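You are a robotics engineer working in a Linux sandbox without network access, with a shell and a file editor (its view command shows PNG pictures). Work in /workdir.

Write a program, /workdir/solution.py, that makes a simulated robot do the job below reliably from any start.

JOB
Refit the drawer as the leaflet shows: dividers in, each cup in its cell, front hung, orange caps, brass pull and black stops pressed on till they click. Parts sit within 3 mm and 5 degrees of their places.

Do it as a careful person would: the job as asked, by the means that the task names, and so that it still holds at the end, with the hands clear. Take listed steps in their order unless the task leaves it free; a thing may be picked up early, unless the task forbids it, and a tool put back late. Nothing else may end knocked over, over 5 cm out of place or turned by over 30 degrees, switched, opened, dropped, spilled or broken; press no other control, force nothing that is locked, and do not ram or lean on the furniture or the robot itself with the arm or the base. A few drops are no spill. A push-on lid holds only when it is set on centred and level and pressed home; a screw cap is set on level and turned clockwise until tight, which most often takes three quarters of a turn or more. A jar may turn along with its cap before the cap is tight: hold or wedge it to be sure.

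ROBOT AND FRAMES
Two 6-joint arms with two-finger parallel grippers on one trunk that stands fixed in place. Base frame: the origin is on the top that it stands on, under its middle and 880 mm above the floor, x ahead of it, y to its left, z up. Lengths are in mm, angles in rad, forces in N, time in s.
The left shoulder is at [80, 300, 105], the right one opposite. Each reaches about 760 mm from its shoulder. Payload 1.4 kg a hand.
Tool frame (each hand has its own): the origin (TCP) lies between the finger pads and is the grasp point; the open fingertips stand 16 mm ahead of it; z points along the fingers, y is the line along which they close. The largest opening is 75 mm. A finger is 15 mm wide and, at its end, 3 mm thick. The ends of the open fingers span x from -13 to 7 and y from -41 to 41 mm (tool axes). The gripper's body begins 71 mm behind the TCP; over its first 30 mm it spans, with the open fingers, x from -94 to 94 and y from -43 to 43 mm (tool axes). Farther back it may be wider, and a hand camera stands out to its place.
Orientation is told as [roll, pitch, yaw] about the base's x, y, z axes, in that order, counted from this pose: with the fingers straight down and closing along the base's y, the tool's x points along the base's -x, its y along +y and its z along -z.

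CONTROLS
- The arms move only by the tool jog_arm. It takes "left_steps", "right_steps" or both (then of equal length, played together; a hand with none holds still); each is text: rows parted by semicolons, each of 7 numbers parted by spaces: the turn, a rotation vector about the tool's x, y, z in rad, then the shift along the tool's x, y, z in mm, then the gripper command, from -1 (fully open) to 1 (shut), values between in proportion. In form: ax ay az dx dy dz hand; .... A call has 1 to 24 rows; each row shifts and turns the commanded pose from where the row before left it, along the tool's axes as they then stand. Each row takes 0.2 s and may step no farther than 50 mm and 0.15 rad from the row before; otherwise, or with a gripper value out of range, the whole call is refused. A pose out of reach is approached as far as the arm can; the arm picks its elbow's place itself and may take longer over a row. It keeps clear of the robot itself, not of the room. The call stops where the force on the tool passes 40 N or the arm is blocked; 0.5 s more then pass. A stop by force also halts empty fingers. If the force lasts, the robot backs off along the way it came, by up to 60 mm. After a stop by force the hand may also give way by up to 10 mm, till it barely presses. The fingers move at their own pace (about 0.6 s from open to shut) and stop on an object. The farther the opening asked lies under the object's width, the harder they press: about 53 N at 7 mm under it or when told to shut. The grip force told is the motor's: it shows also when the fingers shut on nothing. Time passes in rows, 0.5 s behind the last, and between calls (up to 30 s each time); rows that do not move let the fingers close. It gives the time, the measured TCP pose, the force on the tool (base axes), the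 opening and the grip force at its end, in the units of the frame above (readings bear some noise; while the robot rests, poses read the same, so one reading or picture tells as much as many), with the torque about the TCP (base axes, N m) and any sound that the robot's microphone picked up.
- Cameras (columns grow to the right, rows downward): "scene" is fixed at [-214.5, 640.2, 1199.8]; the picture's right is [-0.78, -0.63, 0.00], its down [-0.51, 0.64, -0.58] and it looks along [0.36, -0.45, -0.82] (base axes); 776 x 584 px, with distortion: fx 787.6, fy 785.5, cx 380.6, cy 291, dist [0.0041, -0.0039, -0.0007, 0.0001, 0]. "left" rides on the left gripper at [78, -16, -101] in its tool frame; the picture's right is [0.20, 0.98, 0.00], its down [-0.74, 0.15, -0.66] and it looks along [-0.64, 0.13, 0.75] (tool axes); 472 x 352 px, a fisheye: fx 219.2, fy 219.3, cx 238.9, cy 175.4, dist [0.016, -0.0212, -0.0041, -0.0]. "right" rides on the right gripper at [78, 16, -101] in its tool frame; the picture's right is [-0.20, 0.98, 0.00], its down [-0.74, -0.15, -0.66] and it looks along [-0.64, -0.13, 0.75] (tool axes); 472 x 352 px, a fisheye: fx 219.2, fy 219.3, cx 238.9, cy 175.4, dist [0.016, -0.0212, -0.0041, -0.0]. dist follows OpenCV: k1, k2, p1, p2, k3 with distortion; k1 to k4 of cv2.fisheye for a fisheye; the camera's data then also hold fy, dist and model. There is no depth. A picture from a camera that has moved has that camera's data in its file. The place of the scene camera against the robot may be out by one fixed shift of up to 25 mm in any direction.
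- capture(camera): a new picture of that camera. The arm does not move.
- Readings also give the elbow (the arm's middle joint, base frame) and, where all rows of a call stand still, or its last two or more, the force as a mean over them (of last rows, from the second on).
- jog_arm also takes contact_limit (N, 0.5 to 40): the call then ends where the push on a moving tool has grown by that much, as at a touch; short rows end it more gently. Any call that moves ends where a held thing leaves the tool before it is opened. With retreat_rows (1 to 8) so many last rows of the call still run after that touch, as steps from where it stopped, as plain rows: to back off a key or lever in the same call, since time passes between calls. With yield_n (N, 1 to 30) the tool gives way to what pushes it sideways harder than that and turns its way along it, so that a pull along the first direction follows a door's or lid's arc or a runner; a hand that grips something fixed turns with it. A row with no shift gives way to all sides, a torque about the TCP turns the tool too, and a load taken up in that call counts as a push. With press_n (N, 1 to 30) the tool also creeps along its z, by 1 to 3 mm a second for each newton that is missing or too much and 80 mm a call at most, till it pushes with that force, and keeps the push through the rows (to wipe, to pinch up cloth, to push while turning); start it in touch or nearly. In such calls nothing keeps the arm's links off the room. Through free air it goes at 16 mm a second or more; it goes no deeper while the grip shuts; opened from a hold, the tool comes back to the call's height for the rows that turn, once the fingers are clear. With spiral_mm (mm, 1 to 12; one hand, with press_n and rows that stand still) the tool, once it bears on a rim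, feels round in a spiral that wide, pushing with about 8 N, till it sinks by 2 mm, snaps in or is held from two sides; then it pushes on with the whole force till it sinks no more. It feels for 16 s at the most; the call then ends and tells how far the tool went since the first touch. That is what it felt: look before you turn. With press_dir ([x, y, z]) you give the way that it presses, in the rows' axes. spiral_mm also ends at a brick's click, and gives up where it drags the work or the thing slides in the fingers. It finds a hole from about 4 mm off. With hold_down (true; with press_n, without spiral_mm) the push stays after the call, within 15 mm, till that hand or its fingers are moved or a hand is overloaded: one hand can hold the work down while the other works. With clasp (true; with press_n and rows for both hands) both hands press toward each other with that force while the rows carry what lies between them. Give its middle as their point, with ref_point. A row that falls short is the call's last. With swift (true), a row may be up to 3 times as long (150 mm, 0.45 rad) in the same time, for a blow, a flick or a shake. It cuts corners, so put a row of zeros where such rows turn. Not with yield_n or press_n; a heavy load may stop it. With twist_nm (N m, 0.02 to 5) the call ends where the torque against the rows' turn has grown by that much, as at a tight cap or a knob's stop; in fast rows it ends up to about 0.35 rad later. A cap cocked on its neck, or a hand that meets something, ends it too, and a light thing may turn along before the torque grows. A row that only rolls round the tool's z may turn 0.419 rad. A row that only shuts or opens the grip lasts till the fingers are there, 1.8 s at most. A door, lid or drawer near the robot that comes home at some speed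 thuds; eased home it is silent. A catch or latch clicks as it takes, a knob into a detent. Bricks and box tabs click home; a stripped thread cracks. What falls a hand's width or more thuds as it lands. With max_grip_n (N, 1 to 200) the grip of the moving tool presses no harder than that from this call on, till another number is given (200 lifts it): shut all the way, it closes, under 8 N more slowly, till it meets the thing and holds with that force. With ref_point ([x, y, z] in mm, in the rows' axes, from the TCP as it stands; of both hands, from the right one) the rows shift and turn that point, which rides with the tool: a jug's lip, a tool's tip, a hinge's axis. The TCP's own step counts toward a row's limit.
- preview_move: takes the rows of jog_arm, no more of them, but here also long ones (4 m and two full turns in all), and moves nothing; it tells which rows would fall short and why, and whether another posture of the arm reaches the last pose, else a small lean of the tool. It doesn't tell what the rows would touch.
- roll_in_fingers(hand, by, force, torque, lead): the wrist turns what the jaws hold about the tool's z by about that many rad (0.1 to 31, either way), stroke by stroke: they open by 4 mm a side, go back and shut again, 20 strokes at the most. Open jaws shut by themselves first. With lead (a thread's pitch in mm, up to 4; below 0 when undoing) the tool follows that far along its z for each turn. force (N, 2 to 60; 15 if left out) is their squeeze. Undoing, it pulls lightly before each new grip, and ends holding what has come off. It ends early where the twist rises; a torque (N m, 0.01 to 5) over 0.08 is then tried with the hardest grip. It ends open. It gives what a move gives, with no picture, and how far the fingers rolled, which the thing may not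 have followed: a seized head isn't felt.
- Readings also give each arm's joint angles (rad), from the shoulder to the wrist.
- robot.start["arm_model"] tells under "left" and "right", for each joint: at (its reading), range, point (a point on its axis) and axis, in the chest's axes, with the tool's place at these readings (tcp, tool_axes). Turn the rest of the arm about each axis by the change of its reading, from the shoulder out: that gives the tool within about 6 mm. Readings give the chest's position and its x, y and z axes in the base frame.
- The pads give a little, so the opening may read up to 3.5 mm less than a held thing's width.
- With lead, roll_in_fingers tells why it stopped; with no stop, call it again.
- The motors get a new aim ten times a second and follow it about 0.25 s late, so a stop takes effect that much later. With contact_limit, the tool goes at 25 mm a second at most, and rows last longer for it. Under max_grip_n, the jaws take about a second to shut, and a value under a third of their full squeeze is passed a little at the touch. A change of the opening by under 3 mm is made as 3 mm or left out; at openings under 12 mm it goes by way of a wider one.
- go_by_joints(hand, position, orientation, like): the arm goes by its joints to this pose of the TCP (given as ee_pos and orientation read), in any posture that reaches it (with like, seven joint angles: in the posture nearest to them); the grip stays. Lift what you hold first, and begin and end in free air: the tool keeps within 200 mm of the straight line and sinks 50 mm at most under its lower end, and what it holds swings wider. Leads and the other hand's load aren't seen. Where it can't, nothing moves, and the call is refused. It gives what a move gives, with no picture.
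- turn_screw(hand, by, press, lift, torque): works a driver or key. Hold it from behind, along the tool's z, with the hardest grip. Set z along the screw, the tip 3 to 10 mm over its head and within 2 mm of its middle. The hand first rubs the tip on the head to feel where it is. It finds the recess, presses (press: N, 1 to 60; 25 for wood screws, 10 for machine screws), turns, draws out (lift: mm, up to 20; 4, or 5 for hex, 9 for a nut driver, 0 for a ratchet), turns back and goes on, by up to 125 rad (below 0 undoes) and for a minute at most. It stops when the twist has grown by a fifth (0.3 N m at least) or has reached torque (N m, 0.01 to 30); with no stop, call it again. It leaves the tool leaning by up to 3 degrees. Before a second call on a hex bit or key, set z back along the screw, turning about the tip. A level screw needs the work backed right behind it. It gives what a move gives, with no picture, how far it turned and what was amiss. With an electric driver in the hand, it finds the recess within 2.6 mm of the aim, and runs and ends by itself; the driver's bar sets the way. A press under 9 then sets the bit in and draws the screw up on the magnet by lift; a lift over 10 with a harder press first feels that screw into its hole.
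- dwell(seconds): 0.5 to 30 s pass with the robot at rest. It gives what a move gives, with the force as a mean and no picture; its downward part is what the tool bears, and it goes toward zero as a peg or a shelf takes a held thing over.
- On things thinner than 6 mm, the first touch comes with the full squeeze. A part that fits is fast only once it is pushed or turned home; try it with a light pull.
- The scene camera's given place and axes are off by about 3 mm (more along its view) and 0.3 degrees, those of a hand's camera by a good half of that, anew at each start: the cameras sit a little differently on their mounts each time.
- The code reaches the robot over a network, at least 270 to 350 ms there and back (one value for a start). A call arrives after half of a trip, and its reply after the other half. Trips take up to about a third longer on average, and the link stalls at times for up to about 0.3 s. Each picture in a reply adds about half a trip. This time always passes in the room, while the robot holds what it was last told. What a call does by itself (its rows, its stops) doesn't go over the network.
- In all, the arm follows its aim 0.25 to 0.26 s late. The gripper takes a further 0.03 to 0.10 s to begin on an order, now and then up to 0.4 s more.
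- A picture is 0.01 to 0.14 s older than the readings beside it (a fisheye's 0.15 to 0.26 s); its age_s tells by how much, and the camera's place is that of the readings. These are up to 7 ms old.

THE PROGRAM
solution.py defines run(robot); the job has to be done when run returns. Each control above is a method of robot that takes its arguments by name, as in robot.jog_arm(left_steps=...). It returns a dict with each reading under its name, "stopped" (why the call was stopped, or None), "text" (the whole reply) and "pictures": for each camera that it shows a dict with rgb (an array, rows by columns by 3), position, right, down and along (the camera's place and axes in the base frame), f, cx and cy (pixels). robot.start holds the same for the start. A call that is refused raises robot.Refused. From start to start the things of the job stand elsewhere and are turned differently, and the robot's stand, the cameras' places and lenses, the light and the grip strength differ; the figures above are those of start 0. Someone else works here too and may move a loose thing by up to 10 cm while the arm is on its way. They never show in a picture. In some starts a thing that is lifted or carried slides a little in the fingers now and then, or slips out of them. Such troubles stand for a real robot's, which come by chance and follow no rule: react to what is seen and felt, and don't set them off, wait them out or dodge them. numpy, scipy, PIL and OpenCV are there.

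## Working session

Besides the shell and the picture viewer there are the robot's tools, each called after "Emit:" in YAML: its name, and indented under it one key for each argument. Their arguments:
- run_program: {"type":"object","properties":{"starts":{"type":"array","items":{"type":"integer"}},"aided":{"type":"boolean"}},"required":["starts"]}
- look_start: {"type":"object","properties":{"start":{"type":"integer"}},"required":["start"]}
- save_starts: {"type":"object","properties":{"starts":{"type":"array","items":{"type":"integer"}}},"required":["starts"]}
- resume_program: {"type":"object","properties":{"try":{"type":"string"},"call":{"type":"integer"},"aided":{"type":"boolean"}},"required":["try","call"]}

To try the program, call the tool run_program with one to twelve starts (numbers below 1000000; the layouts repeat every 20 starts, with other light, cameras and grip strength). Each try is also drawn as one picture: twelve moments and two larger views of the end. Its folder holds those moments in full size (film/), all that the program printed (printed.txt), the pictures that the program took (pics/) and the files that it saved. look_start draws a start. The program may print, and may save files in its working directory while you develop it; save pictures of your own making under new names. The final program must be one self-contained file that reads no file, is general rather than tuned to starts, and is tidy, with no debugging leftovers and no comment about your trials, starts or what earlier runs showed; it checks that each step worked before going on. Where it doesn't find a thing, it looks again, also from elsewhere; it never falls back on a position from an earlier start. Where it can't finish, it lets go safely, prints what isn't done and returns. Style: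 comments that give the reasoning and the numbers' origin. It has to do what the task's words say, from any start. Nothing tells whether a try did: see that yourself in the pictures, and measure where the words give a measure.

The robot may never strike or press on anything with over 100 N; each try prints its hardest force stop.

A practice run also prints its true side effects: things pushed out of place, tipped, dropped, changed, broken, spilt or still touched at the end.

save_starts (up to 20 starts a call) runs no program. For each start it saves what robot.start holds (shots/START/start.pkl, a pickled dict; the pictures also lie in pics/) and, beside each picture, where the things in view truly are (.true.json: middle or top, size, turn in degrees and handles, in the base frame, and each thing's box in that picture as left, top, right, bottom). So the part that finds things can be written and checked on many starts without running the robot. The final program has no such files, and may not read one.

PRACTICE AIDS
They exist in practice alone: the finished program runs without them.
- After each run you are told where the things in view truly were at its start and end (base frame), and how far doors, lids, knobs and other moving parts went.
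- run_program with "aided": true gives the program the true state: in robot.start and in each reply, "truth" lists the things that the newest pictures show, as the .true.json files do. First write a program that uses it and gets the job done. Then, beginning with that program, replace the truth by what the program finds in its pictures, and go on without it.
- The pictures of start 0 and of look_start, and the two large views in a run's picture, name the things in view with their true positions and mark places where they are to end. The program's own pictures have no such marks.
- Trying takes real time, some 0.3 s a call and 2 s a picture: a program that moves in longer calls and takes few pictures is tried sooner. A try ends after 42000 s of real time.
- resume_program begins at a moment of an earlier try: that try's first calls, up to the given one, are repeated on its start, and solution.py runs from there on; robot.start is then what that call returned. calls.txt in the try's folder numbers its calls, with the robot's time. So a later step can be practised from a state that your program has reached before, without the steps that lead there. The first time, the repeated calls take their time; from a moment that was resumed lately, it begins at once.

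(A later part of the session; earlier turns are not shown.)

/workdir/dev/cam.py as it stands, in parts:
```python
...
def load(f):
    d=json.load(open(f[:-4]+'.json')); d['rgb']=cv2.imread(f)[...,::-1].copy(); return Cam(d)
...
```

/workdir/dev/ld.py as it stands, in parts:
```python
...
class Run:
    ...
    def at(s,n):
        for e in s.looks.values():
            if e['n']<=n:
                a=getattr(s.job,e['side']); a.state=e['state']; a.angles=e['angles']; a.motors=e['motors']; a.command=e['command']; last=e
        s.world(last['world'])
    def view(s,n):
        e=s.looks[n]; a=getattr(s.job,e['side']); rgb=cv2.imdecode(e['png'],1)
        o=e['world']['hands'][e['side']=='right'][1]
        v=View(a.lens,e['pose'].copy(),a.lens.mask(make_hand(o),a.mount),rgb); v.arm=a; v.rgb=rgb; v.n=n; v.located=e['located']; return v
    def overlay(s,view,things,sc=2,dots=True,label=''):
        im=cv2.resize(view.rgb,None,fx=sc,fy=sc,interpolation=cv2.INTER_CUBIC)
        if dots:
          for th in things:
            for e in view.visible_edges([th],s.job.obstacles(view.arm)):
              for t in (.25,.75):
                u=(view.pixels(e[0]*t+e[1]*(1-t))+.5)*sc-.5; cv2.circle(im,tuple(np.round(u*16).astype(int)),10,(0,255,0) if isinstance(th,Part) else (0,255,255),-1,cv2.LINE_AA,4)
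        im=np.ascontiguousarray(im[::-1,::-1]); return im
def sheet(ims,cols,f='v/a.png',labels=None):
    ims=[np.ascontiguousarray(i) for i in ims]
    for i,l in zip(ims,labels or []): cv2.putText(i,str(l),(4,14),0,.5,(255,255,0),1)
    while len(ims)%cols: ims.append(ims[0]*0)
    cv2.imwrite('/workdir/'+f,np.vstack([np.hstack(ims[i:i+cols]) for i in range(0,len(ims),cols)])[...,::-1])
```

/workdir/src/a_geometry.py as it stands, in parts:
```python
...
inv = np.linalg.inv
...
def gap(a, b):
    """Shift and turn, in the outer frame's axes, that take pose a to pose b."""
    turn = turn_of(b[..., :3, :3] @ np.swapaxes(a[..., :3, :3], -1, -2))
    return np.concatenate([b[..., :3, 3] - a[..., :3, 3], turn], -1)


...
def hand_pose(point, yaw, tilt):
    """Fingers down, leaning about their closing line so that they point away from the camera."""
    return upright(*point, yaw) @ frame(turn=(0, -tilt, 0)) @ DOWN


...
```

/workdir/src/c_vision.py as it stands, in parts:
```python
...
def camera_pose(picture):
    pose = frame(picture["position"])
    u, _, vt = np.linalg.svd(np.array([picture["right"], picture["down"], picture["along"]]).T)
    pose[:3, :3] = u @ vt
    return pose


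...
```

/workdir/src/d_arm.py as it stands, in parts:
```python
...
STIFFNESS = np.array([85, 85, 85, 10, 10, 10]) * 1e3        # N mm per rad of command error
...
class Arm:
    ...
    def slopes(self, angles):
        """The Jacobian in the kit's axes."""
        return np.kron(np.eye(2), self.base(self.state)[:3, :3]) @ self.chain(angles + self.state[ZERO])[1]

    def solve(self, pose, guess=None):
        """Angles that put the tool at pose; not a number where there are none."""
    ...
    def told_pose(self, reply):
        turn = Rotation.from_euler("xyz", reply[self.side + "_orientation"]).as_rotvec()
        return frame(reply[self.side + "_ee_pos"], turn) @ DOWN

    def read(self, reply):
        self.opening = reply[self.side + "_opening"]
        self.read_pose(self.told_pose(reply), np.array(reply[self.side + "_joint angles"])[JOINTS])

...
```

```bash
cd /workdir && cat > dev/t.py <<'E'
import pickle,sys,numpy as np,glob
np.set_printoptions(precision=0,suppress=True,linewidth=220,formatter={'float':lambda v:'%5.1f'%v})
MM=np.array([1,1,1,1e3,1e3,1e3])
A=pickle.load(open(glob.glob('runs/013*/exp.pkl')[0],'rb'))
for a in A: print('%-8s'%a[0],*[g*MM for g in a[1]],*[g*1e3 for g in a[2]],a[3])
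E
cat runs/013*/printed.txt; python3 dev/t.py
```

```text
gbj      [  2.5   3.0  -0.3  17.1   4.5   4.6] [  1.8  -6.0  -0.1 -33.6  14.8   7.5] [ -5.1  14.4 -12.2   8.9  13.6  -3.6] [ -7.1  22.5 -20.9  26.6  21.5 -19.9] 12.4
gbj      [  3.0   3.3  -0.1  16.4   3.8  -3.3] [  1.4  -5.7   0.1 -32.7   8.4  10.5] [ -7.0  15.0 -13.6   9.6  11.1 -13.3] [ -4.5  15.8 -15.4  21.6  22.9 -20.7] 16.0
gbj      [  2.2   3.0  -0.3  15.1   5.2   2.2] [  1.9  -5.4   0.2 -33.5  11.9  10.0] [ -6.1  13.2 -11.2   9.2  10.8  -6.5] [ -4.5  21.3 -20.9  25.2  22.4 -20.0] 19.6
gbj      [  2.2   2.9  -0.9  17.4  11.4  -1.6] [  2.1  -5.2   0.2 -33.5  11.9   9.0] [ -5.8  19.4 -14.7  13.5   9.8  -9.8] [ -4.1  22.3 -21.8  25.0  22.7 -18.7] 23.1
gbj      [  2.4   2.3  -0.1  15.8   5.9  -3.8] [  0.9  -6.0  -0.5 -30.6   9.2  10.0] [ -3.6  15.9 -14.5  11.0  10.4 -10.0] [ -6.2  13.4 -10.8  19.5  20.5 -21.4] 26.8
gbj      [  2.1   2.2  -0.1  13.8   6.6  -2.3] [  1.5  -5.7  -0.6 -32.1  10.6   9.0] [ -4.2  14.9 -13.5  10.9   8.5  -8.7] [ -5.5  17.5 -14.2  20.5  21.6 -19.9] 30.3
gbj      [  2.3   3.5   0.1  15.7   3.1   0.7] [  2.0  -5.1   0.2 -32.1  10.6   9.0] [ -7.0  11.5 -11.1   9.4  11.5  -9.2] [ -4.2  20.4 -20.0  23.3  21.9 -18.5] 33.9
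gbj      [  3.1   2.7  -0.5  19.4   9.3   0.1] [  2.2  -5.2  -0.0 -33.5  11.9   9.0] [ -4.7  21.8 -18.5  13.5  13.0  -7.6] [ -4.3  22.6 -21.2  24.2  22.7 -18.8] 37.5
plain    [  1.9   4.8   0.9  24.4  11.3  -4.4] [  0.7  -6.0   0.3 -22.3  10.8   1.6] [ -7.8  18.8 -21.4  23.9  15.1 -15.9] [-11.5  11.4 -12.3  20.8  13.1 -16.5] 39.5
plain    [  2.4   4.0  -0.2  24.4  11.3  -4.4] [  1.6  -6.0  -0.3 -21.4   7.3   1.1] [ -5.7  21.2 -19.2  19.1  15.6 -13.9] [-12.5  11.1  -9.4  14.8  13.5 -17.1] 41.5
plain    [  2.0   4.1  -0.3  25.8   9.9  -3.9] [  1.7  -4.8   0.3 -25.9  14.2   1.6] [ -4.3  18.8 -16.6  18.0  17.7 -12.4] [ -7.4  20.8 -20.9  24.3  15.9 -12.9] 43.6
plain    [  3.3   4.9   0.6  24.3   8.5  -3.9] [  1.3  -4.6   0.8 -25.7  10.0   6.9] [ -9.5  21.0 -22.1  19.9  15.8 -17.4] [ -5.1  16.2 -18.6  22.9  16.7 -16.2] 45.6
plain    [  2.6   4.1  -1.3  19.5  12.1  -0.3] [  1.7  -4.3  -0.3 -16.7  12.2   3.8] [ -9.5  20.3 -14.0  13.6  10.9 -12.6] [-10.6  16.4 -14.4  17.2   7.3 -16.6] 47.9
plain    [  2.8   3.8  -0.1  20.9  10.7  -1.9] [  2.9  -3.6   0.1 -18.1  12.2   2.6] [ -7.5  21.1 -19.5  17.5  12.8 -12.6] [ -9.1  22.1 -21.2  18.6   9.1 -14.1] 50.2
plain    [  1.9   4.3   0.5  23.6   9.3  -2.2] [  1.5  -4.9   0.7 -21.5  10.1   3.6] [ -6.0  17.2 -18.3  19.8  16.0 -12.0] [ -9.0  15.0 -17.1  21.0  12.8 -16.0] 52.2
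plain    [  3.3   5.4   0.9  21.5   8.6  -0.4] [  2.5  -5.1  -0.1 -22.3  10.8   3.6] [-13.0  19.5 -22.0  20.2  13.3 -16.8] [-10.9  18.8 -17.4  18.6  12.8 -17.9] 54.2
zeros    [  3.1   3.6   0.3  18.5   3.0  -1.9] [  1.4  -2.9   0.2 -18.7  10.1   1.1] [ -6.8  15.2 -15.3  11.2  13.6 -12.1] [ -3.6  16.3 -16.2  17.1  12.0  -7.6] 58.3
zeros    [  2.8   3.7  -0.0  18.1  10.7  -3.3] [  0.9  -3.4   0.7 -12.3   6.7   1.5] [ -8.9  20.4 -19.2  17.1   9.6 -14.7] [ -7.6   8.9 -11.3  14.3   6.5 -11.0] 62.3
zeros    [  3.4   2.2   0.8  19.3   6.5   0.6] [  2.3  -3.2   0.3 -14.4   6.0   1.1] [ -2.8  21.6 -23.3  15.7  14.4  -5.5] [ -7.5  14.0 -14.3  12.3   8.8 -10.9] 66.3
zeros    [  3.5   3.2  -0.6  16.4   3.8   0.7] [  1.7  -4.8  -0.1 -15.9  10.1   0.6] [ -7.5  16.7 -13.1   7.1  11.9  -9.7] [-12.4  13.7 -12.7  15.8   7.6 -15.1] 70.3
zeros    [  3.5   2.9  -0.2  12.4   8.0  -0.8] [  2.1  -2.8  -0.5 -16.5   5.3   1.6] [ -9.9  19.5 -17.5  11.3   5.8 -12.3] [ -4.4  13.6 -10.7   9.1  11.5  -8.8] 74.3
zeros    [  3.3   3.5   0.6  16.7   9.3  -2.3] [  1.7  -3.1  -0.1 -15.2   8.1  -0.7] [ -9.4  21.0 -22.1  17.5   8.9 -14.1] [ -6.4  13.9 -12.7  12.8   9.3  -8.0] 78.4
zeros    [  3.4   3.9   0.8  18.1  10.7  -2.3] [  1.4  -3.1   0.1 -15.0   3.9  -0.4] [-10.4  22.5 -24.4  20.1   9.5 -15.3] [ -5.0   9.3  -9.1   9.9  11.0  -7.3] 82.4
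zeros    [  3.0   3.2   0.1  20.8   7.9   0.6] [  2.4  -3.2   0.6 -11.7   7.4   4.8] [ -5.2  20.2 -19.4  15.2  14.7  -8.0] [ -9.6  14.8 -16.3  14.2   4.5 -15.9] 86.4
tiny     [  2.3   2.6  -0.0  14.6   7.3  -3.3] [  1.9  -4.6   0.2 -18.0   6.7  -3.4] [ -5.7  16.0 -15.0  12.5   8.4 -11.2] [-10.1  12.5 -12.6  14.1  12.2  -9.7] 92.5
tiny     [  2.5   2.8  -0.2  18.9  10.0  -2.1] [  2.4  -3.7  -0.1 -19.4   6.6   3.3] [ -4.8  20.2 -18.2  15.5  11.7  -9.7] [ -6.7  15.9 -14.5  13.4  12.7 -13.3] 96.5
tiny     [  2.6   3.9   0.5  19.6   9.3  -1.8] [  2.3  -3.2   0.2 -18.7   4.6   1.1] [ -8.2  18.9 -19.8  18.3  11.9 -13.1] [ -4.8  14.3 -14.1  12.0  13.7  -9.2] 100.5
tiny     [  2.2   3.6   0.1  20.1   5.9  -1.1] [  1.4  -3.0  -0.0 -17.3   6.0   3.6] [ -5.4  14.9 -14.5  13.6  14.5 -10.0] [ -3.9  12.1 -11.4  12.4  11.6 -10.4] 104.5
tiny     [  2.8   3.8  -1.3  18.1   8.0  -1.8] [  2.5  -2.9  -0.6 -14.6   8.8   0.5] [ -8.7  17.4 -11.2   9.4  11.0 -13.3] [ -7.5  17.3 -13.8  11.2   8.0 -10.1] 108.5
tiny     [  2.3   4.3  -0.5  18.2  10.8  -1.3] [  2.0  -3.4  -0.3 -17.3   6.0  -0.4] [-10.4  17.7 -14.8  15.4   9.9 -14.2] [ -6.2  13.5 -11.4  10.9  12.0  -8.7] 112.6
tiny     [  2.1   4.6   0.3  21.6   8.6   0.6] [  3.2  -3.8   0.1 -14.6   7.4   2.3] [ -8.6  16.2 -16.5  17.7  14.5 -11.5] [-11.3  17.6 -16.9  13.1   7.3 -15.7] 116.6
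tiny     [  2.5   4.2  -0.2  16.1  10.1   1.5] [  1.9  -2.9  -0.5 -15.3   6.7   0.0] [-11.5  17.3 -15.6  14.9   8.5 -12.2] [ -5.7  13.6 -10.8  10.0   9.9  -8.2] 120.6
plain    [  2.0   4.7  -0.5  23.6   9.2  -4.2] [  1.9  -4.6   1.4 -25.1  10.7   3.1] [ -7.5  16.6 -13.8  16.2  15.3 -15.4] [ -6.6  18.9 -23.4  25.3  16.3 -13.8] 124.7
zero1    [  2.3   3.4  -0.1  19.3   6.5  -1.4] [  2.1  -3.8   0.7 -20.9  12.2  -0.9] [ -5.3  15.8 -14.4  13.0  13.5 -10.0] [ -7.0  20.2 -21.9  21.8  12.8  -9.2] 125.7
zero1    [  2.2   3.4  -0.2  19.3   6.5  -1.4] [  2.0  -3.7   0.7 -20.9  12.2  -0.9] [ -5.2  15.4 -13.7  12.7  13.5  -9.8] [ -6.5  20.0 -21.7  21.8  12.9  -8.7] 126.7
zero1    [  2.1   3.4  -0.2  19.3   6.5  -1.4] [  1.9  -3.7   0.6 -20.9  12.2  -0.9] [ -5.1  15.0 -13.4  12.7  13.5  -9.7] [ -6.4  19.6 -20.9  21.4  13.0  -8.6] 127.8
zero1    [  2.1   3.3  -0.3  18.0   7.9  -1.8] [  1.9  -3.7   0.6 -20.9  12.2  -0.9] [ -5.9  15.9 -13.8  13.1  11.5 -10.5] [ -6.4  19.6 -20.9  21.4  13.0  -8.6] 128.8
zero1    [  2.0   3.3  -0.3  18.0   7.9  -1.8] [  1.8  -3.7   0.5 -20.9  12.2  -0.9] [ -5.7  15.5 -13.5  13.2  11.6 -10.4] [ -6.2  19.2 -20.2  21.0  13.0  -8.4] 129.8
zero1    [  1.9   3.3  -0.4  18.0   7.9  -1.8] [  1.7  -3.7   0.5 -20.9  12.2  -0.9] [ -5.6  15.1 -12.7  12.8  11.6 -10.3] [ -6.1  18.9 -19.8  21.0  13.0  -8.3] 130.8
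zero1    [  1.8   3.3  -0.4  18.0   7.9  -3.8] [  1.7  -3.6   0.4 -20.9  12.2  -0.9] [ -5.4  14.8 -12.4  13.0  11.2 -12.1] [ -5.7  19.0 -19.5  20.6  13.1  -8.0] 131.8
zero1    [  1.8   3.3  -0.4  18.0   7.9  -3.8] [  1.6  -3.6   0.4 -20.9  12.2  -0.9] [ -5.4  14.8 -12.4  13.0  11.2 -12.1] [ -5.6  18.6 -19.2  20.6  13.1  -7.8] 132.9
tiny1    [  1.7   3.2  -0.6  18.0   7.9  -3.8] [  1.3  -3.7   0.4 -21.6  12.9   0.1] [ -4.9  14.5 -11.4  12.2  11.3 -11.6] [ -5.2  18.3 -18.9  21.7  13.4  -8.5] 133.9
tiny1    [  1.6   3.2  -0.6  18.0   7.9  -3.8] [  1.3  -3.7   0.4 -21.6  12.9   0.1] [ -4.8  14.2 -11.1  12.2  11.4 -11.4] [ -5.2  18.3 -19.0  21.7  13.4  -8.5] 134.9
tiny1    [  1.6   3.2  -0.7  18.0   7.9  -3.8] [  1.2  -3.7   0.3 -21.7  12.9   0.1] [ -4.8  14.2 -10.7  11.8  11.4 -11.5] [ -5.1  17.9 -18.2  21.3  13.5  -8.4] 135.9
tiny1    [  1.5   3.2  -0.7  18.1   7.9  -3.8] [  1.2  -3.7   0.3 -21.7  12.9   0.1] [ -4.6  13.8 -10.3  11.8  11.4 -11.3] [ -5.1  17.9 -18.2  21.3  13.5  -8.4] 136.9
tiny1    [  1.5   3.2  -0.7  18.1   7.9  -3.8] [  1.1  -3.6   0.3 -21.7  12.9   0.1] [ -4.7  13.8 -10.4  11.9  11.4 -11.3] [ -4.6  17.7 -18.0  21.3  13.6  -7.9] 138.0
tiny1    [  1.4   3.1  -0.8  18.1   7.9  -3.8] [  1.0  -3.6   0.2 -21.7  12.9   0.1] [ -4.2  13.6  -9.7  11.4  11.5 -10.9] [ -4.5  17.3 -17.3  20.9  13.6  -7.8] 139.0
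tiny1    [  1.3   3.1  -0.8  18.1   7.9  -3.8] [  1.0  -3.6   0.2 -21.7  12.9   0.1] [ -4.0  13.3  -9.4  11.5  11.6 -10.7] [ -4.5  17.3 -17.3  21.0  13.6  -7.8] 140.0
tiny1    [  1.3   3.1  -0.8  18.1   7.9  -3.8] [  0.9  -3.6   0.2 -21.7  12.9   0.1] [ -4.0  13.3  -9.4  11.5  11.6 -10.7] [ -4.3  17.0 -17.0  21.0  13.7  -7.7] 141.1
contact  [  1.0   4.8   0.2  20.2  10.0  -2.9] [  2.5  -4.1  -0.2 -25.7  10.0   2.9] [ -8.7  12.7 -13.1  18.7  11.9 -14.6] [ -5.1  20.7 -18.6  18.2  17.5 -12.3] 144.3
contact  [  2.9   3.6  -0.1  20.2  10.0   0.1] [  2.5  -3.7  -0.7 -22.1   6.6  -1.1] [ -7.3  20.9 -19.2  16.3  12.8 -10.3] [ -5.1  16.8 -12.9  11.4  16.5  -7.9] 147.7
contact  [  2.0   4.1  -0.3  21.5   8.6   2.6] [  1.7  -4.5  -0.2 -23.6   8.0   2.9] [ -6.6  16.2 -14.1  14.8  15.2  -7.6] [ -6.2  14.8 -13.2  15.9  16.1 -13.1] 151.1
contact  [  1.7   4.2   0.1  20.2  10.0   0.1] [  1.8  -5.0   0.1 -22.3  10.8   1.6] [ -7.7  15.9 -15.5  17.6  12.8 -10.6] [ -9.6  16.6 -16.1  19.3  13.5 -14.6] 154.3
contact  [  2.5   4.8   0.2  21.6  11.4  -1.9] [  2.1  -3.8   0.5 -24.2   7.3   0.7] [-10.4  19.7 -19.4  20.0  12.6 -15.4] [ -3.7  17.1 -18.0  17.7  18.0  -8.7] 157.6
contact  [  2.9   5.1  -1.0  20.2  10.0   0.1] [  2.9  -4.5  -0.6 -22.3  10.8   1.6] [-12.5  18.5 -13.5  13.4  11.7 -15.4] [ -9.4  20.8 -17.2  16.1  13.5 -14.5] 160.8
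plain    [  2.3   5.9  -0.6  22.3  10.7  -1.6] [  1.9  -4.8   0.3 -26.4   9.2   9.7] [-13.4  16.8 -13.6  16.9  12.9 -18.3] [ -6.0  17.5 -17.7  20.7  16.8 -20.0] 164.9
gbjstep  [  2.3   3.0  -0.6  19.6  10.1   2.2] [  2.8  -3.5  -0.2 -21.6   8.1  -0.9] [ -4.9  19.3 -15.9  14.0  13.2  -5.8] [ -5.7  19.5 -17.5  14.6  15.2  -8.5] 167.0
gbjstep  [  2.2   3.3  -0.7  17.4   6.0   2.7] [  3.1  -3.8  -0.9 -20.3   8.8  -1.7] [ -5.8  14.0 -10.6   9.4  12.7  -6.1] [ -7.8  19.9 -15.3  12.2  13.5  -9.5] 169.1
gbjstep  [  2.1   3.2  -0.7  19.7   7.4   3.0] [  2.7  -3.8  -0.0 -19.7   7.5  -2.1] [ -4.5  15.9 -12.1  11.2  14.5  -4.9] [ -7.5  17.5 -16.3  14.2  13.5  -8.8] 171.1
gbjstep  [  1.9   3.1  -0.6  22.6   8.1   3.6] [  2.7  -3.5  -0.4 -18.5   9.6  -2.6] [ -2.4  17.0 -13.7  13.3  17.4  -2.9] [ -7.9  19.2 -16.5  14.1  11.7  -8.2] 173.2
gbjstep  [  2.7   3.0  -0.2  19.1   5.4   5.6] [  2.8  -3.5  -0.1 -18.6   8.9  -2.9] [ -4.3  16.4 -14.6  10.9  15.3  -2.3] [ -7.5  19.0 -17.5  14.8  12.1  -7.7] 175.2
gbjstep  [  3.0   3.7  -0.3  22.0   6.0   6.2] [  2.2  -3.4  -0.7 -21.6  12.3  -1.9] [ -5.8  18.2 -16.0  12.5  17.4  -3.8] [ -5.5  20.9 -17.3  16.9  13.7  -7.0] 177.2
gbjstep  [  2.4   2.3  -0.5  14.0  10.9   1.9] [  1.9  -3.5   0.4 -17.3   4.7  -3.8] [ -6.2  19.1 -16.3  13.4   7.3  -6.1] [ -6.0  11.8 -12.7  12.6  13.1  -5.5] 179.3
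gbjstep  [  2.6   2.7  -1.0  16.9  11.6   0.5] [  2.4  -3.3   0.4 -18.2   6.0  -3.9] [ -6.4  20.8 -15.6  13.0   9.2  -8.4] [ -6.1  15.4 -16.1  14.0  13.3  -5.6] 181.3
gbjstep  [  3.0   3.1  -1.1  19.2  12.9  -1.2] [  2.5  -3.0  -0.0 -19.7   5.3  -6.4] [ -7.1  23.6 -17.9  15.0  10.1 -11.1] [ -3.7  15.8 -14.9  12.0  16.0  -1.2] 183.4
gbjstep  [  2.6   3.3  -0.3  15.0   8.0  -0.9] [  2.2  -2.9  -0.4 -17.2   8.7  -3.4] [ -8.7  16.7 -14.6  12.6   7.9 -11.9] [ -5.5  17.0 -14.6  13.1  11.3  -5.0] 185.4
gbjstep  [  3.0   3.9  -0.8  20.0   9.3   1.9] [  2.4  -2.9  -0.5 -20.1   9.3  -2.0] [ -8.7  19.7 -15.6  13.7  12.5 -10.2] [ -4.2  19.1 -16.3  14.5  13.6  -5.8] 187.5
gbjstep  [  2.1   1.9   0.0  13.6   3.7  -1.0] [  2.2  -3.1  -0.5 -22.5  10.6   1.7] [ -2.8  12.9 -12.2   9.1   9.7  -6.5] [ -3.8  20.4 -17.7  17.2  14.3  -9.3] 189.5
```

```bash
cd /workdir && cat > dev/t.py <<'E'
exec(open('dev/ld.py').read())
np.set_printoptions(precision=0,suppress=True,linewidth=220,formatter={'float':lambda v:'%5.1f'%v})
for name in ('011','010'):
  try: R=Run(name)
  except Exception as e: print(e); continue
  last=R.robot.start
  for e in R.log:
    if e['k']=='capture' and e['n']<8: print(e['r'].keys())
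    if e['k'] in('jog_arm','go_by_joints'): last=e['r']; ln=e['n']
    if e['k']=='look':
        a=getattr(R.job,e['side']); m=inv(a.told_pose(last))@camera_pose(e['pic'])
        print(e['n'],ln,e['side'],gap(a.mount,m)*MM,a.mount[:3,3])
E
python3 dev/t.py
```

```text
dict_keys(['stopped', 'taken'])
4 3 left [  0.3  -0.0   0.1  -1.8  -1.5  -1.5] [ 77.4 -16.1 -102.5]
dict_keys(['stopped', 'taken'])
7 6 left [ -0.6  -0.4   0.0  -0.6  -0.3  -1.8] [ 77.4 -16.1 -102.5]
10 9 left [ -0.1  -0.8   0.0  -1.3   0.1  -2.1] [ 77.4 -16.1 -102.5]
13 12 left [  0.2   0.1  -0.0   0.4  -0.9  -0.2] [ 77.4 -16.1 -102.5]
17 16 right [  0.5  -0.3  -0.1  -0.9  -0.9  -0.0] [ 77.1  15.8 -100.6]
20 19 right [  0.3   0.2  -0.1  -0.8   0.1  -0.3] [ 77.1  15.8 -100.6]
23 22 right [ -0.1   0.8  -0.6  -0.8   0.5   1.3] [ 77.1  15.8 -100.6]
26 25 right [  0.6  -0.4  -0.1  -0.7  -0.5  -0.3] [ 77.1  15.8 -100.6]
34 33 left [ -0.0  -0.5   0.0  -0.3  -0.4  -1.8] [ 77.4 -16.1 -102.5]
44 43 left [ -0.8   0.6   0.2   0.2  -1.4   0.5] [ 77.4 -16.1 -102.5]
48 47 right [  0.2  -0.0   0.1  -1.6  -1.3  -3.3] [ 77.1  15.8 -100.6]
58 57 left [ -0.7   0.5   0.3  -0.1  -0.5  -0.0] [ 77.4 -16.1 -102.5]
59 57 right [  0.1  -0.3   0.0  -1.1  -1.6  -0.3] [ 77.1  15.8 -100.6]
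66 65 left [ -0.4   0.5   0.3  -0.5  -0.7  -0.4] [ 77.4 -16.1 -102.5]
67 65 right [  0.2  -0.4  -0.2  -2.1  -0.4   0.3] [ 77.1  15.8 -100.6]
74 73 left [ -0.6   0.4  -0.3  -0.3  -0.1  -1.0] [ 77.4 -16.1 -102.5]
75 73 right [  0.2  -0.0  -0.0  -0.9  -0.8   1.1] [ 77.1  15.8 -100.6]
87 86 left [ -0.6   0.2  -0.0  -0.8  -0.3  -0.4] [ 77.4 -16.1 -102.5]
88 86 right [  0.0  -0.2  -0.4  -0.2  -0.8  -0.2] [ 77.1  15.8 -100.6]
97 96 left [ -0.2   0.4   0.1  -0.7  -1.2  -1.9] [ 77.4 -16.1 -102.5]
98 96 right [ -0.2  -0.2  -0.1  -0.9  -2.0   1.0] [ 77.1  15.8 -100.6]
107 106 left [ -0.3   0.4   0.1  -0.1  -1.3   0.1] [ 77.4 -16.1 -102.5]
108 106 right [  0.0   0.1  -0.2   0.5  -1.4   0.0] [ 77.1  15.8 -100.6]
117 116 left [ -0.2   0.1  -0.2  -1.2  -1.8  -2.1] [ 77.4 -16.1 -102.5]
118 116 right [  0.1  -0.1  -0.2  -0.2  -1.0  -0.5] [ 77.1  15.8 -100.6]
130 129 left [ -0.3  -0.1   0.2  -2.2  -0.7  -1.7] [ 77.4 -16.1 -102.5]
131 129 right [ -0.0  -0.2  -0.4  -0.9   0.3  -0.1] [ 77.1  15.8 -100.6]
140 139 left [ -0.4   0.5   0.1  -0.8  -2.5  -1.5] [ 77.4 -16.1 -102.5]
141 139 right [ -0.1  -0.1  -0.3  -0.6   0.4  -0.5] [ 77.1  15.8 -100.6]
150 149 left [ -0.2   0.5   0.2  -0.1  -0.7  -0.9] [ 77.4 -16.1 -102.5]
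151 149 right [ -0.2  -0.3  -0.5  -1.0   0.4  -0.8] [ 77.1  15.8 -100.6]
160 159 left [ -0.5   0.4   0.0   0.2  -1.0  -0.7] [ 77.4 -16.1 -102.5]
161 159 right [ -0.1  -0.4  -0.5  -1.4   0.4  -1.1] [ 77.1  15.8 -100.6]
173 172 left [ -0.3   0.5   0.2  -0.3  -0.8  -1.0] [ 77.4 -16.1 -102.5]
174 172 right [ -0.1  -0.3  -0.4  -2.0  -0.7   0.3] [ 77.1  15.8 -100.6]
180 179 left [ -0.3   0.2   0.3  -1.3  -1.3  -1.5] [ 77.4 -16.1 -102.5]
181 179 right [ -0.0  -0.2  -0.5  -0.2  -0.8   0.1] [ 77.1  15.8 -100.6]
190 189 left [ -0.3   0.4  -0.1  -0.6   0.1  -0.5] [ 77.4 -16.1 -102.5]
191 189 right [ -0.0  -0.2  -0.4  -0.6  -1.0  -0.1] [ 77.1  15.8 -100.6]
197 196 left [ -0.6   0.0   0.2  -1.2  -0.8  -1.9] [ 77.4 -16.1 -102.5]
198 196 right [  0.0  -0.3  -0.5  -0.8  -1.1  -0.2] [ 77.1  15.8 -100.6]
dict_keys(['stopped', 'taken'])
4 3 left [  0.1   0.4   0.3  -1.5  -0.2  -2.3] [ 77.4 -16.1 -102.5]
dict_keys(['stopped', 'taken'])
7 6 left [ -0.4  -0.1   0.1   0.4  -0.9  -2.2] [ 77.4 -16.1 -102.5]
10 9 left [ -0.2  -0.7   0.1   0.7  -1.3  -0.8] [ 77.4 -16.1 -102.5]
13 12 left [  0.1   0.1   0.1   1.1  -0.2  -1.6] [ 77.4 -16.1 -102.5]
17 16 right [  0.4   0.1   0.1  -1.2  -0.4   3.4] [ 77.1  15.8 -100.6]
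20 19 right [  0.0  -0.1  -0.1  -1.6  -1.2  -1.0] [ 77.1  15.8 -100.6]
23 22 right [  0.1   0.4   0.0  -1.9  -2.7  -2.2] [ 77.1  15.8 -100.6]
26 25 right [  0.3   0.1  -0.4  -1.0  -1.5  -0.0] [ 77.1  15.8 -100.6]
34 33 left [ -0.5  -0.3  -0.0  -0.8  -0.4  -0.8] [ 77.4 -16.1 -102.5]
48 47 left [ -0.2   0.2  -0.6   1.5  -0.7  -0.4] [ 77.4 -16.1 -102.5]
```

```bash
cd /workdir && ls runs/ v | head -80; ls runs/005_start0 runs/006_start2 runs/011_start0; ls runs/005_start0/pics | head -50; cat > dev/t.py <<'E'
exec(open('dev/ld.py').read())
R=Run('011')
ims=[]
for n in (4,7,10,13,17,20,23,26):
    R.at(n); ims.append(R.overlay(R.view(n),[],sc=1,dots=False))
sheet(ims,4,labels=(4,7,10,13,17,20,23,26))
E
python3 dev/t.py
```

```text
runs/:
002_start1
003_start1
004_start1
005_start0
005_start1
006_start2
007_start0
008_start1
009_start0
010_start0
011_start0
012_start0
012_start1
013_start2

v:
a.png
b.png
sc0.png
sc12.png
sc16.png
sc4.png
sc8.png
runs/005_start0:
calls.txt
film
film.png
log.pkl
pics
printed.txt
solution.py

runs/006_start2:
calls.txt
film
film.png
log.pkl
pics
prev.pkl
printed.txt
solution.py

runs/011_start0:
calls.txt
film
film.png
log.pkl
pics
printed.txt
solution.py
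000_left.json
000_left.png
000_right.json
000_right.png
000_scene.json
000_scene.png
002_left.json
002_left.png
004_left.json
004_left.png
007_left.json
007_left.png
009_left.json
009_left.png
012_left.json
012_left.png
016_left.json
016_left.png
019_left.json
019_left.png
021_left.json
021_left.png
023_left.json
023_left.png
026_left.json
026_left.png
028_left.json
028_left.png
030_left.json
030_left.png
033_left.json
033_left.png
035_left.json
035_left.png
038_left.json
038_left.png
040_left.json
040_left.png
042_left.json
042_left.png
045_left.json
045_left.png
047_left.json
047_left.png
050_left.json
050_left.png
052_left.json
052_left.png
054_left.json
054_left.png
```

View /workdir/v/a.png

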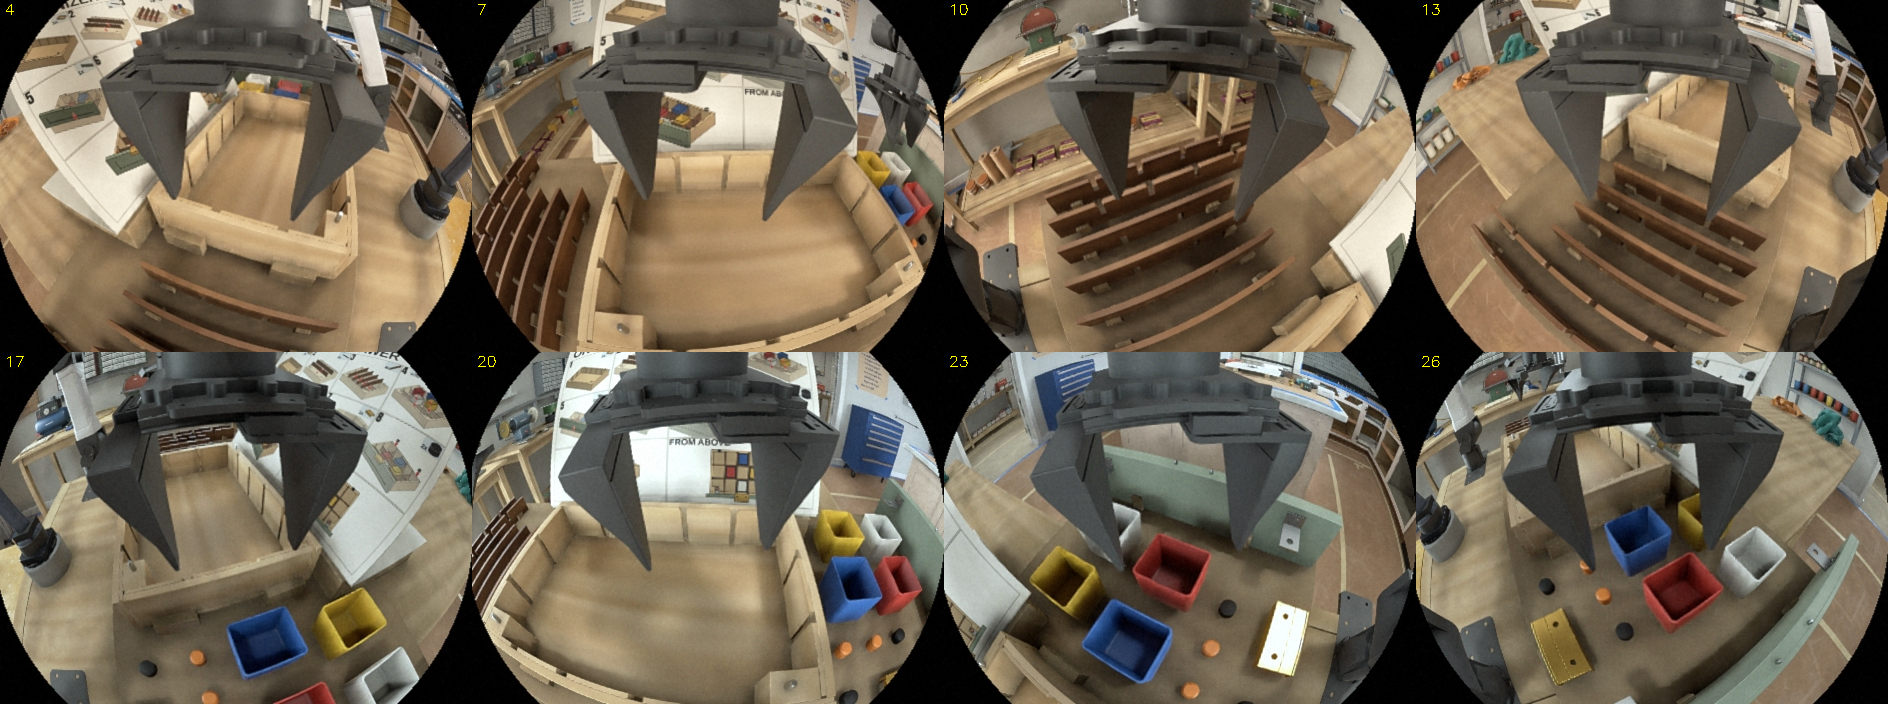

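View /workdir/start0/pics/000_scene.png

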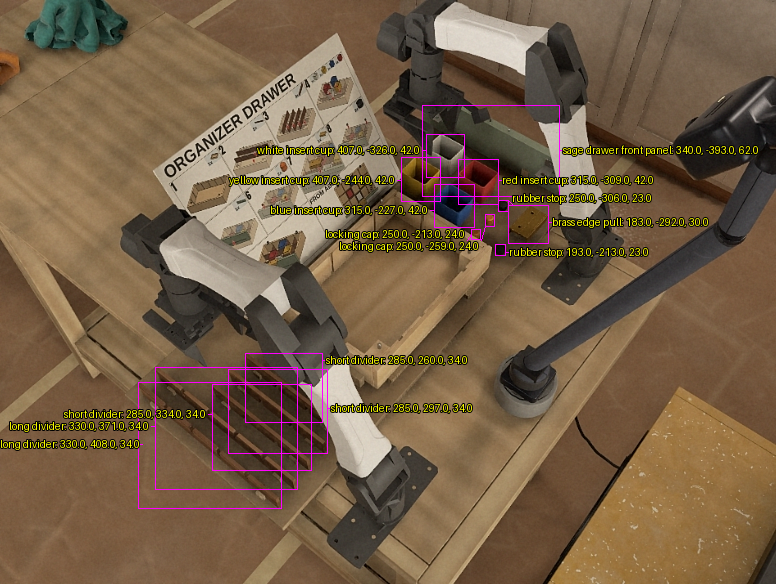

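```bash
cd /workdir && cat > dev/t.py <<'E'
exec(open('dev/ld.py').read())
R=Run('011'); R.at(30)
np.set_printoptions(precision=2)
for a,pts in ((R.job.left,[((34,0,118),-1.57,.25),((0,-90,118),0,.25),((-87,126,105),-0.9,0.0),((108,120,105),-0.5,0.1),((-187,30,10),-1.4,0)]),(R.job.right,[((-87,-126,105),0.9,0),((108,-120,105),0.5,0),((108,-120,105),0.5,0.15),((-87,126,105),1.3,0.2),((108,120,105),0.9,0.35),((-121,0,125),1.57,0.),((-107,0,125),1.57,0.1)])):
  for p,yaw,tilt in pts:
    q=a.solve(hand_pose(p,yaw,tilt)); J=a.slopes(q); C=J/STIFFNESS@J.T
    print(a.side,p,tilt,'q',q,'Cz',C[:3,2],'lat',np.linalg.eigvalsh(C[:2,:2]),'dq(40N)',J[2]*-40/STIFFNESS,'dq/dz',np.linalg.solve(J,[0,0,-1,0,0,0])*1e3)
print(R.job.left.limits)
E
python3 dev/t.py
```

```text
left (34, 0, 118) 0.25 q [ 0.83  0.47  1.25  1.24  1.39 -0.7 ] Cz [ 0.63 -0.68  2.56] lat [4.86 6.66] dq(40N) [ 0.    0.18  0.12  0.05 -0.   -0.  ] dq/dz [ 0.04 -0.42  4.6  -4.19  0.01  0.04]
left (0, -90, 118) 0.25 q [1.02 0.76 0.76 1.48 1.77 1.02] Cz [ 0.33 -0.58  2.98] lat [5.39 6.52] dq(40N) [0.   0.2  0.12 0.04 0.   0.  ] dq/dz [ 0.04 -2.11  7.84 -5.72  0.01  0.04]
left (-87, 126, 105) 0.0 q [ 0.85  0.    1.9   1.24  1.56 -0.03] Cz [-0.27  0.35  1.21] lat [3.57 6.58] dq(40N) [ 0.    0.1   0.1  -0.18 -0.01  0.  ] dq/dz [ 0.06  0.35  3.63 -3.98 -0.    0.06]
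left (108, 120, 105) 0.1 q [ 0.48  0.55  1.19  1.31  1.56 -0.  ] Cz [ 0.11 -0.05  2.27] lat [4.73 6.52] dq(40N) [ 0.    0.17  0.11 -0.08 -0.    0.  ] dq/dz [ 0.04 -0.34  4.5  -4.16  0.    0.04]
left (-187, 30, 10) 0 q [1.39 0.25 1.99 0.89 1.56 0.  ] Cz [-0.    0.04  1.34] lat [3.84 7.3 ] dq(40N) [ 0.    0.12  0.09 -0.18 -0.    0.  ] dq/dz [ 0.05  1.66  2.23 -3.89  0.    0.05]
right (-87, -126, 105) 0 q [0.86 0.   1.9  1.23 1.58 0.01] Cz [-0.25 -0.33  1.22] lat [3.58 6.6 ] dq(40N) [ 0.    0.1   0.1  -0.18 -0.01 -0.  ] dq/dz [ 0.06  0.38  3.59 -3.98  0.    0.06]
right (108, -120, 105) 0 q [0.48 0.66 1.02 1.46 1.57 0.03] Cz [-0.48 -0.25  2.31] lat [4.75 6.29] dq(40N) [ 0.    0.17  0.1  -0.18 -0.   -0.  ] dq/dz [ 0.04 -0.69  5.13 -4.45  0.    0.04]
right (108, -120, 105) 0.15 q [0.48 0.49 1.27 1.23 1.57 0.03] Cz [0.41 0.22 2.31] lat [4.74 6.6 ] dq(40N) [ 0.    0.17  0.11 -0.03 -0.   -0.  ] dq/dz [ 0.05 -0.19  4.25 -4.06  0.01  0.05]
right (-87, 126, 105) 0.2 q [ 1.24  0.73  0.86  1.34  1.57 -0.01] Cz [0.23 0.62 2.92] lat [5.34 6.41] dq(40N) [ 0.    0.2   0.12  0.01 -0.   -0.  ] dq/dz [ 0.03 -1.29  6.27 -4.98  0.01  0.03]
right (108, 120, 105) 0.35 q [nan nan nan nan nan nan] Cz [nan nan nan] lat [nan nan] dq(40N) [nan nan nan nan nan nan] dq/dz [nan nan nan nan nan nan]
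right (-121, 0, 125) 0.0 q [ 1.25  0.33  1.42  1.37  1.58 -0.28] Cz [ 0.06 -0.55  1.79] lat [4.15 6.42] dq(40N) [ 0.    0.14  0.1  -0.17 -0.06  0.  ] dq/dz [ 0.04 -0.18  4.21 -4.03  0.    0.04]
right (-107, 0, 125) 0.1 q [ 1.19  0.26  1.5   1.27  1.54 -0.33] Cz [0.19 0.04 1.79] lat [4.2  6.62] dq(40N) [ 0.    0.14  0.11 -0.08 -0.04 -0.  ] dq/dz [ 0.04 -0.14  4.14 -4.01  0.    0.04]
[[-2.58 -1.54  0.03 -1.54  0.03 -2.06]
 [ 3.02  2.06  3.05  1.54  3.11  2.06]]
```

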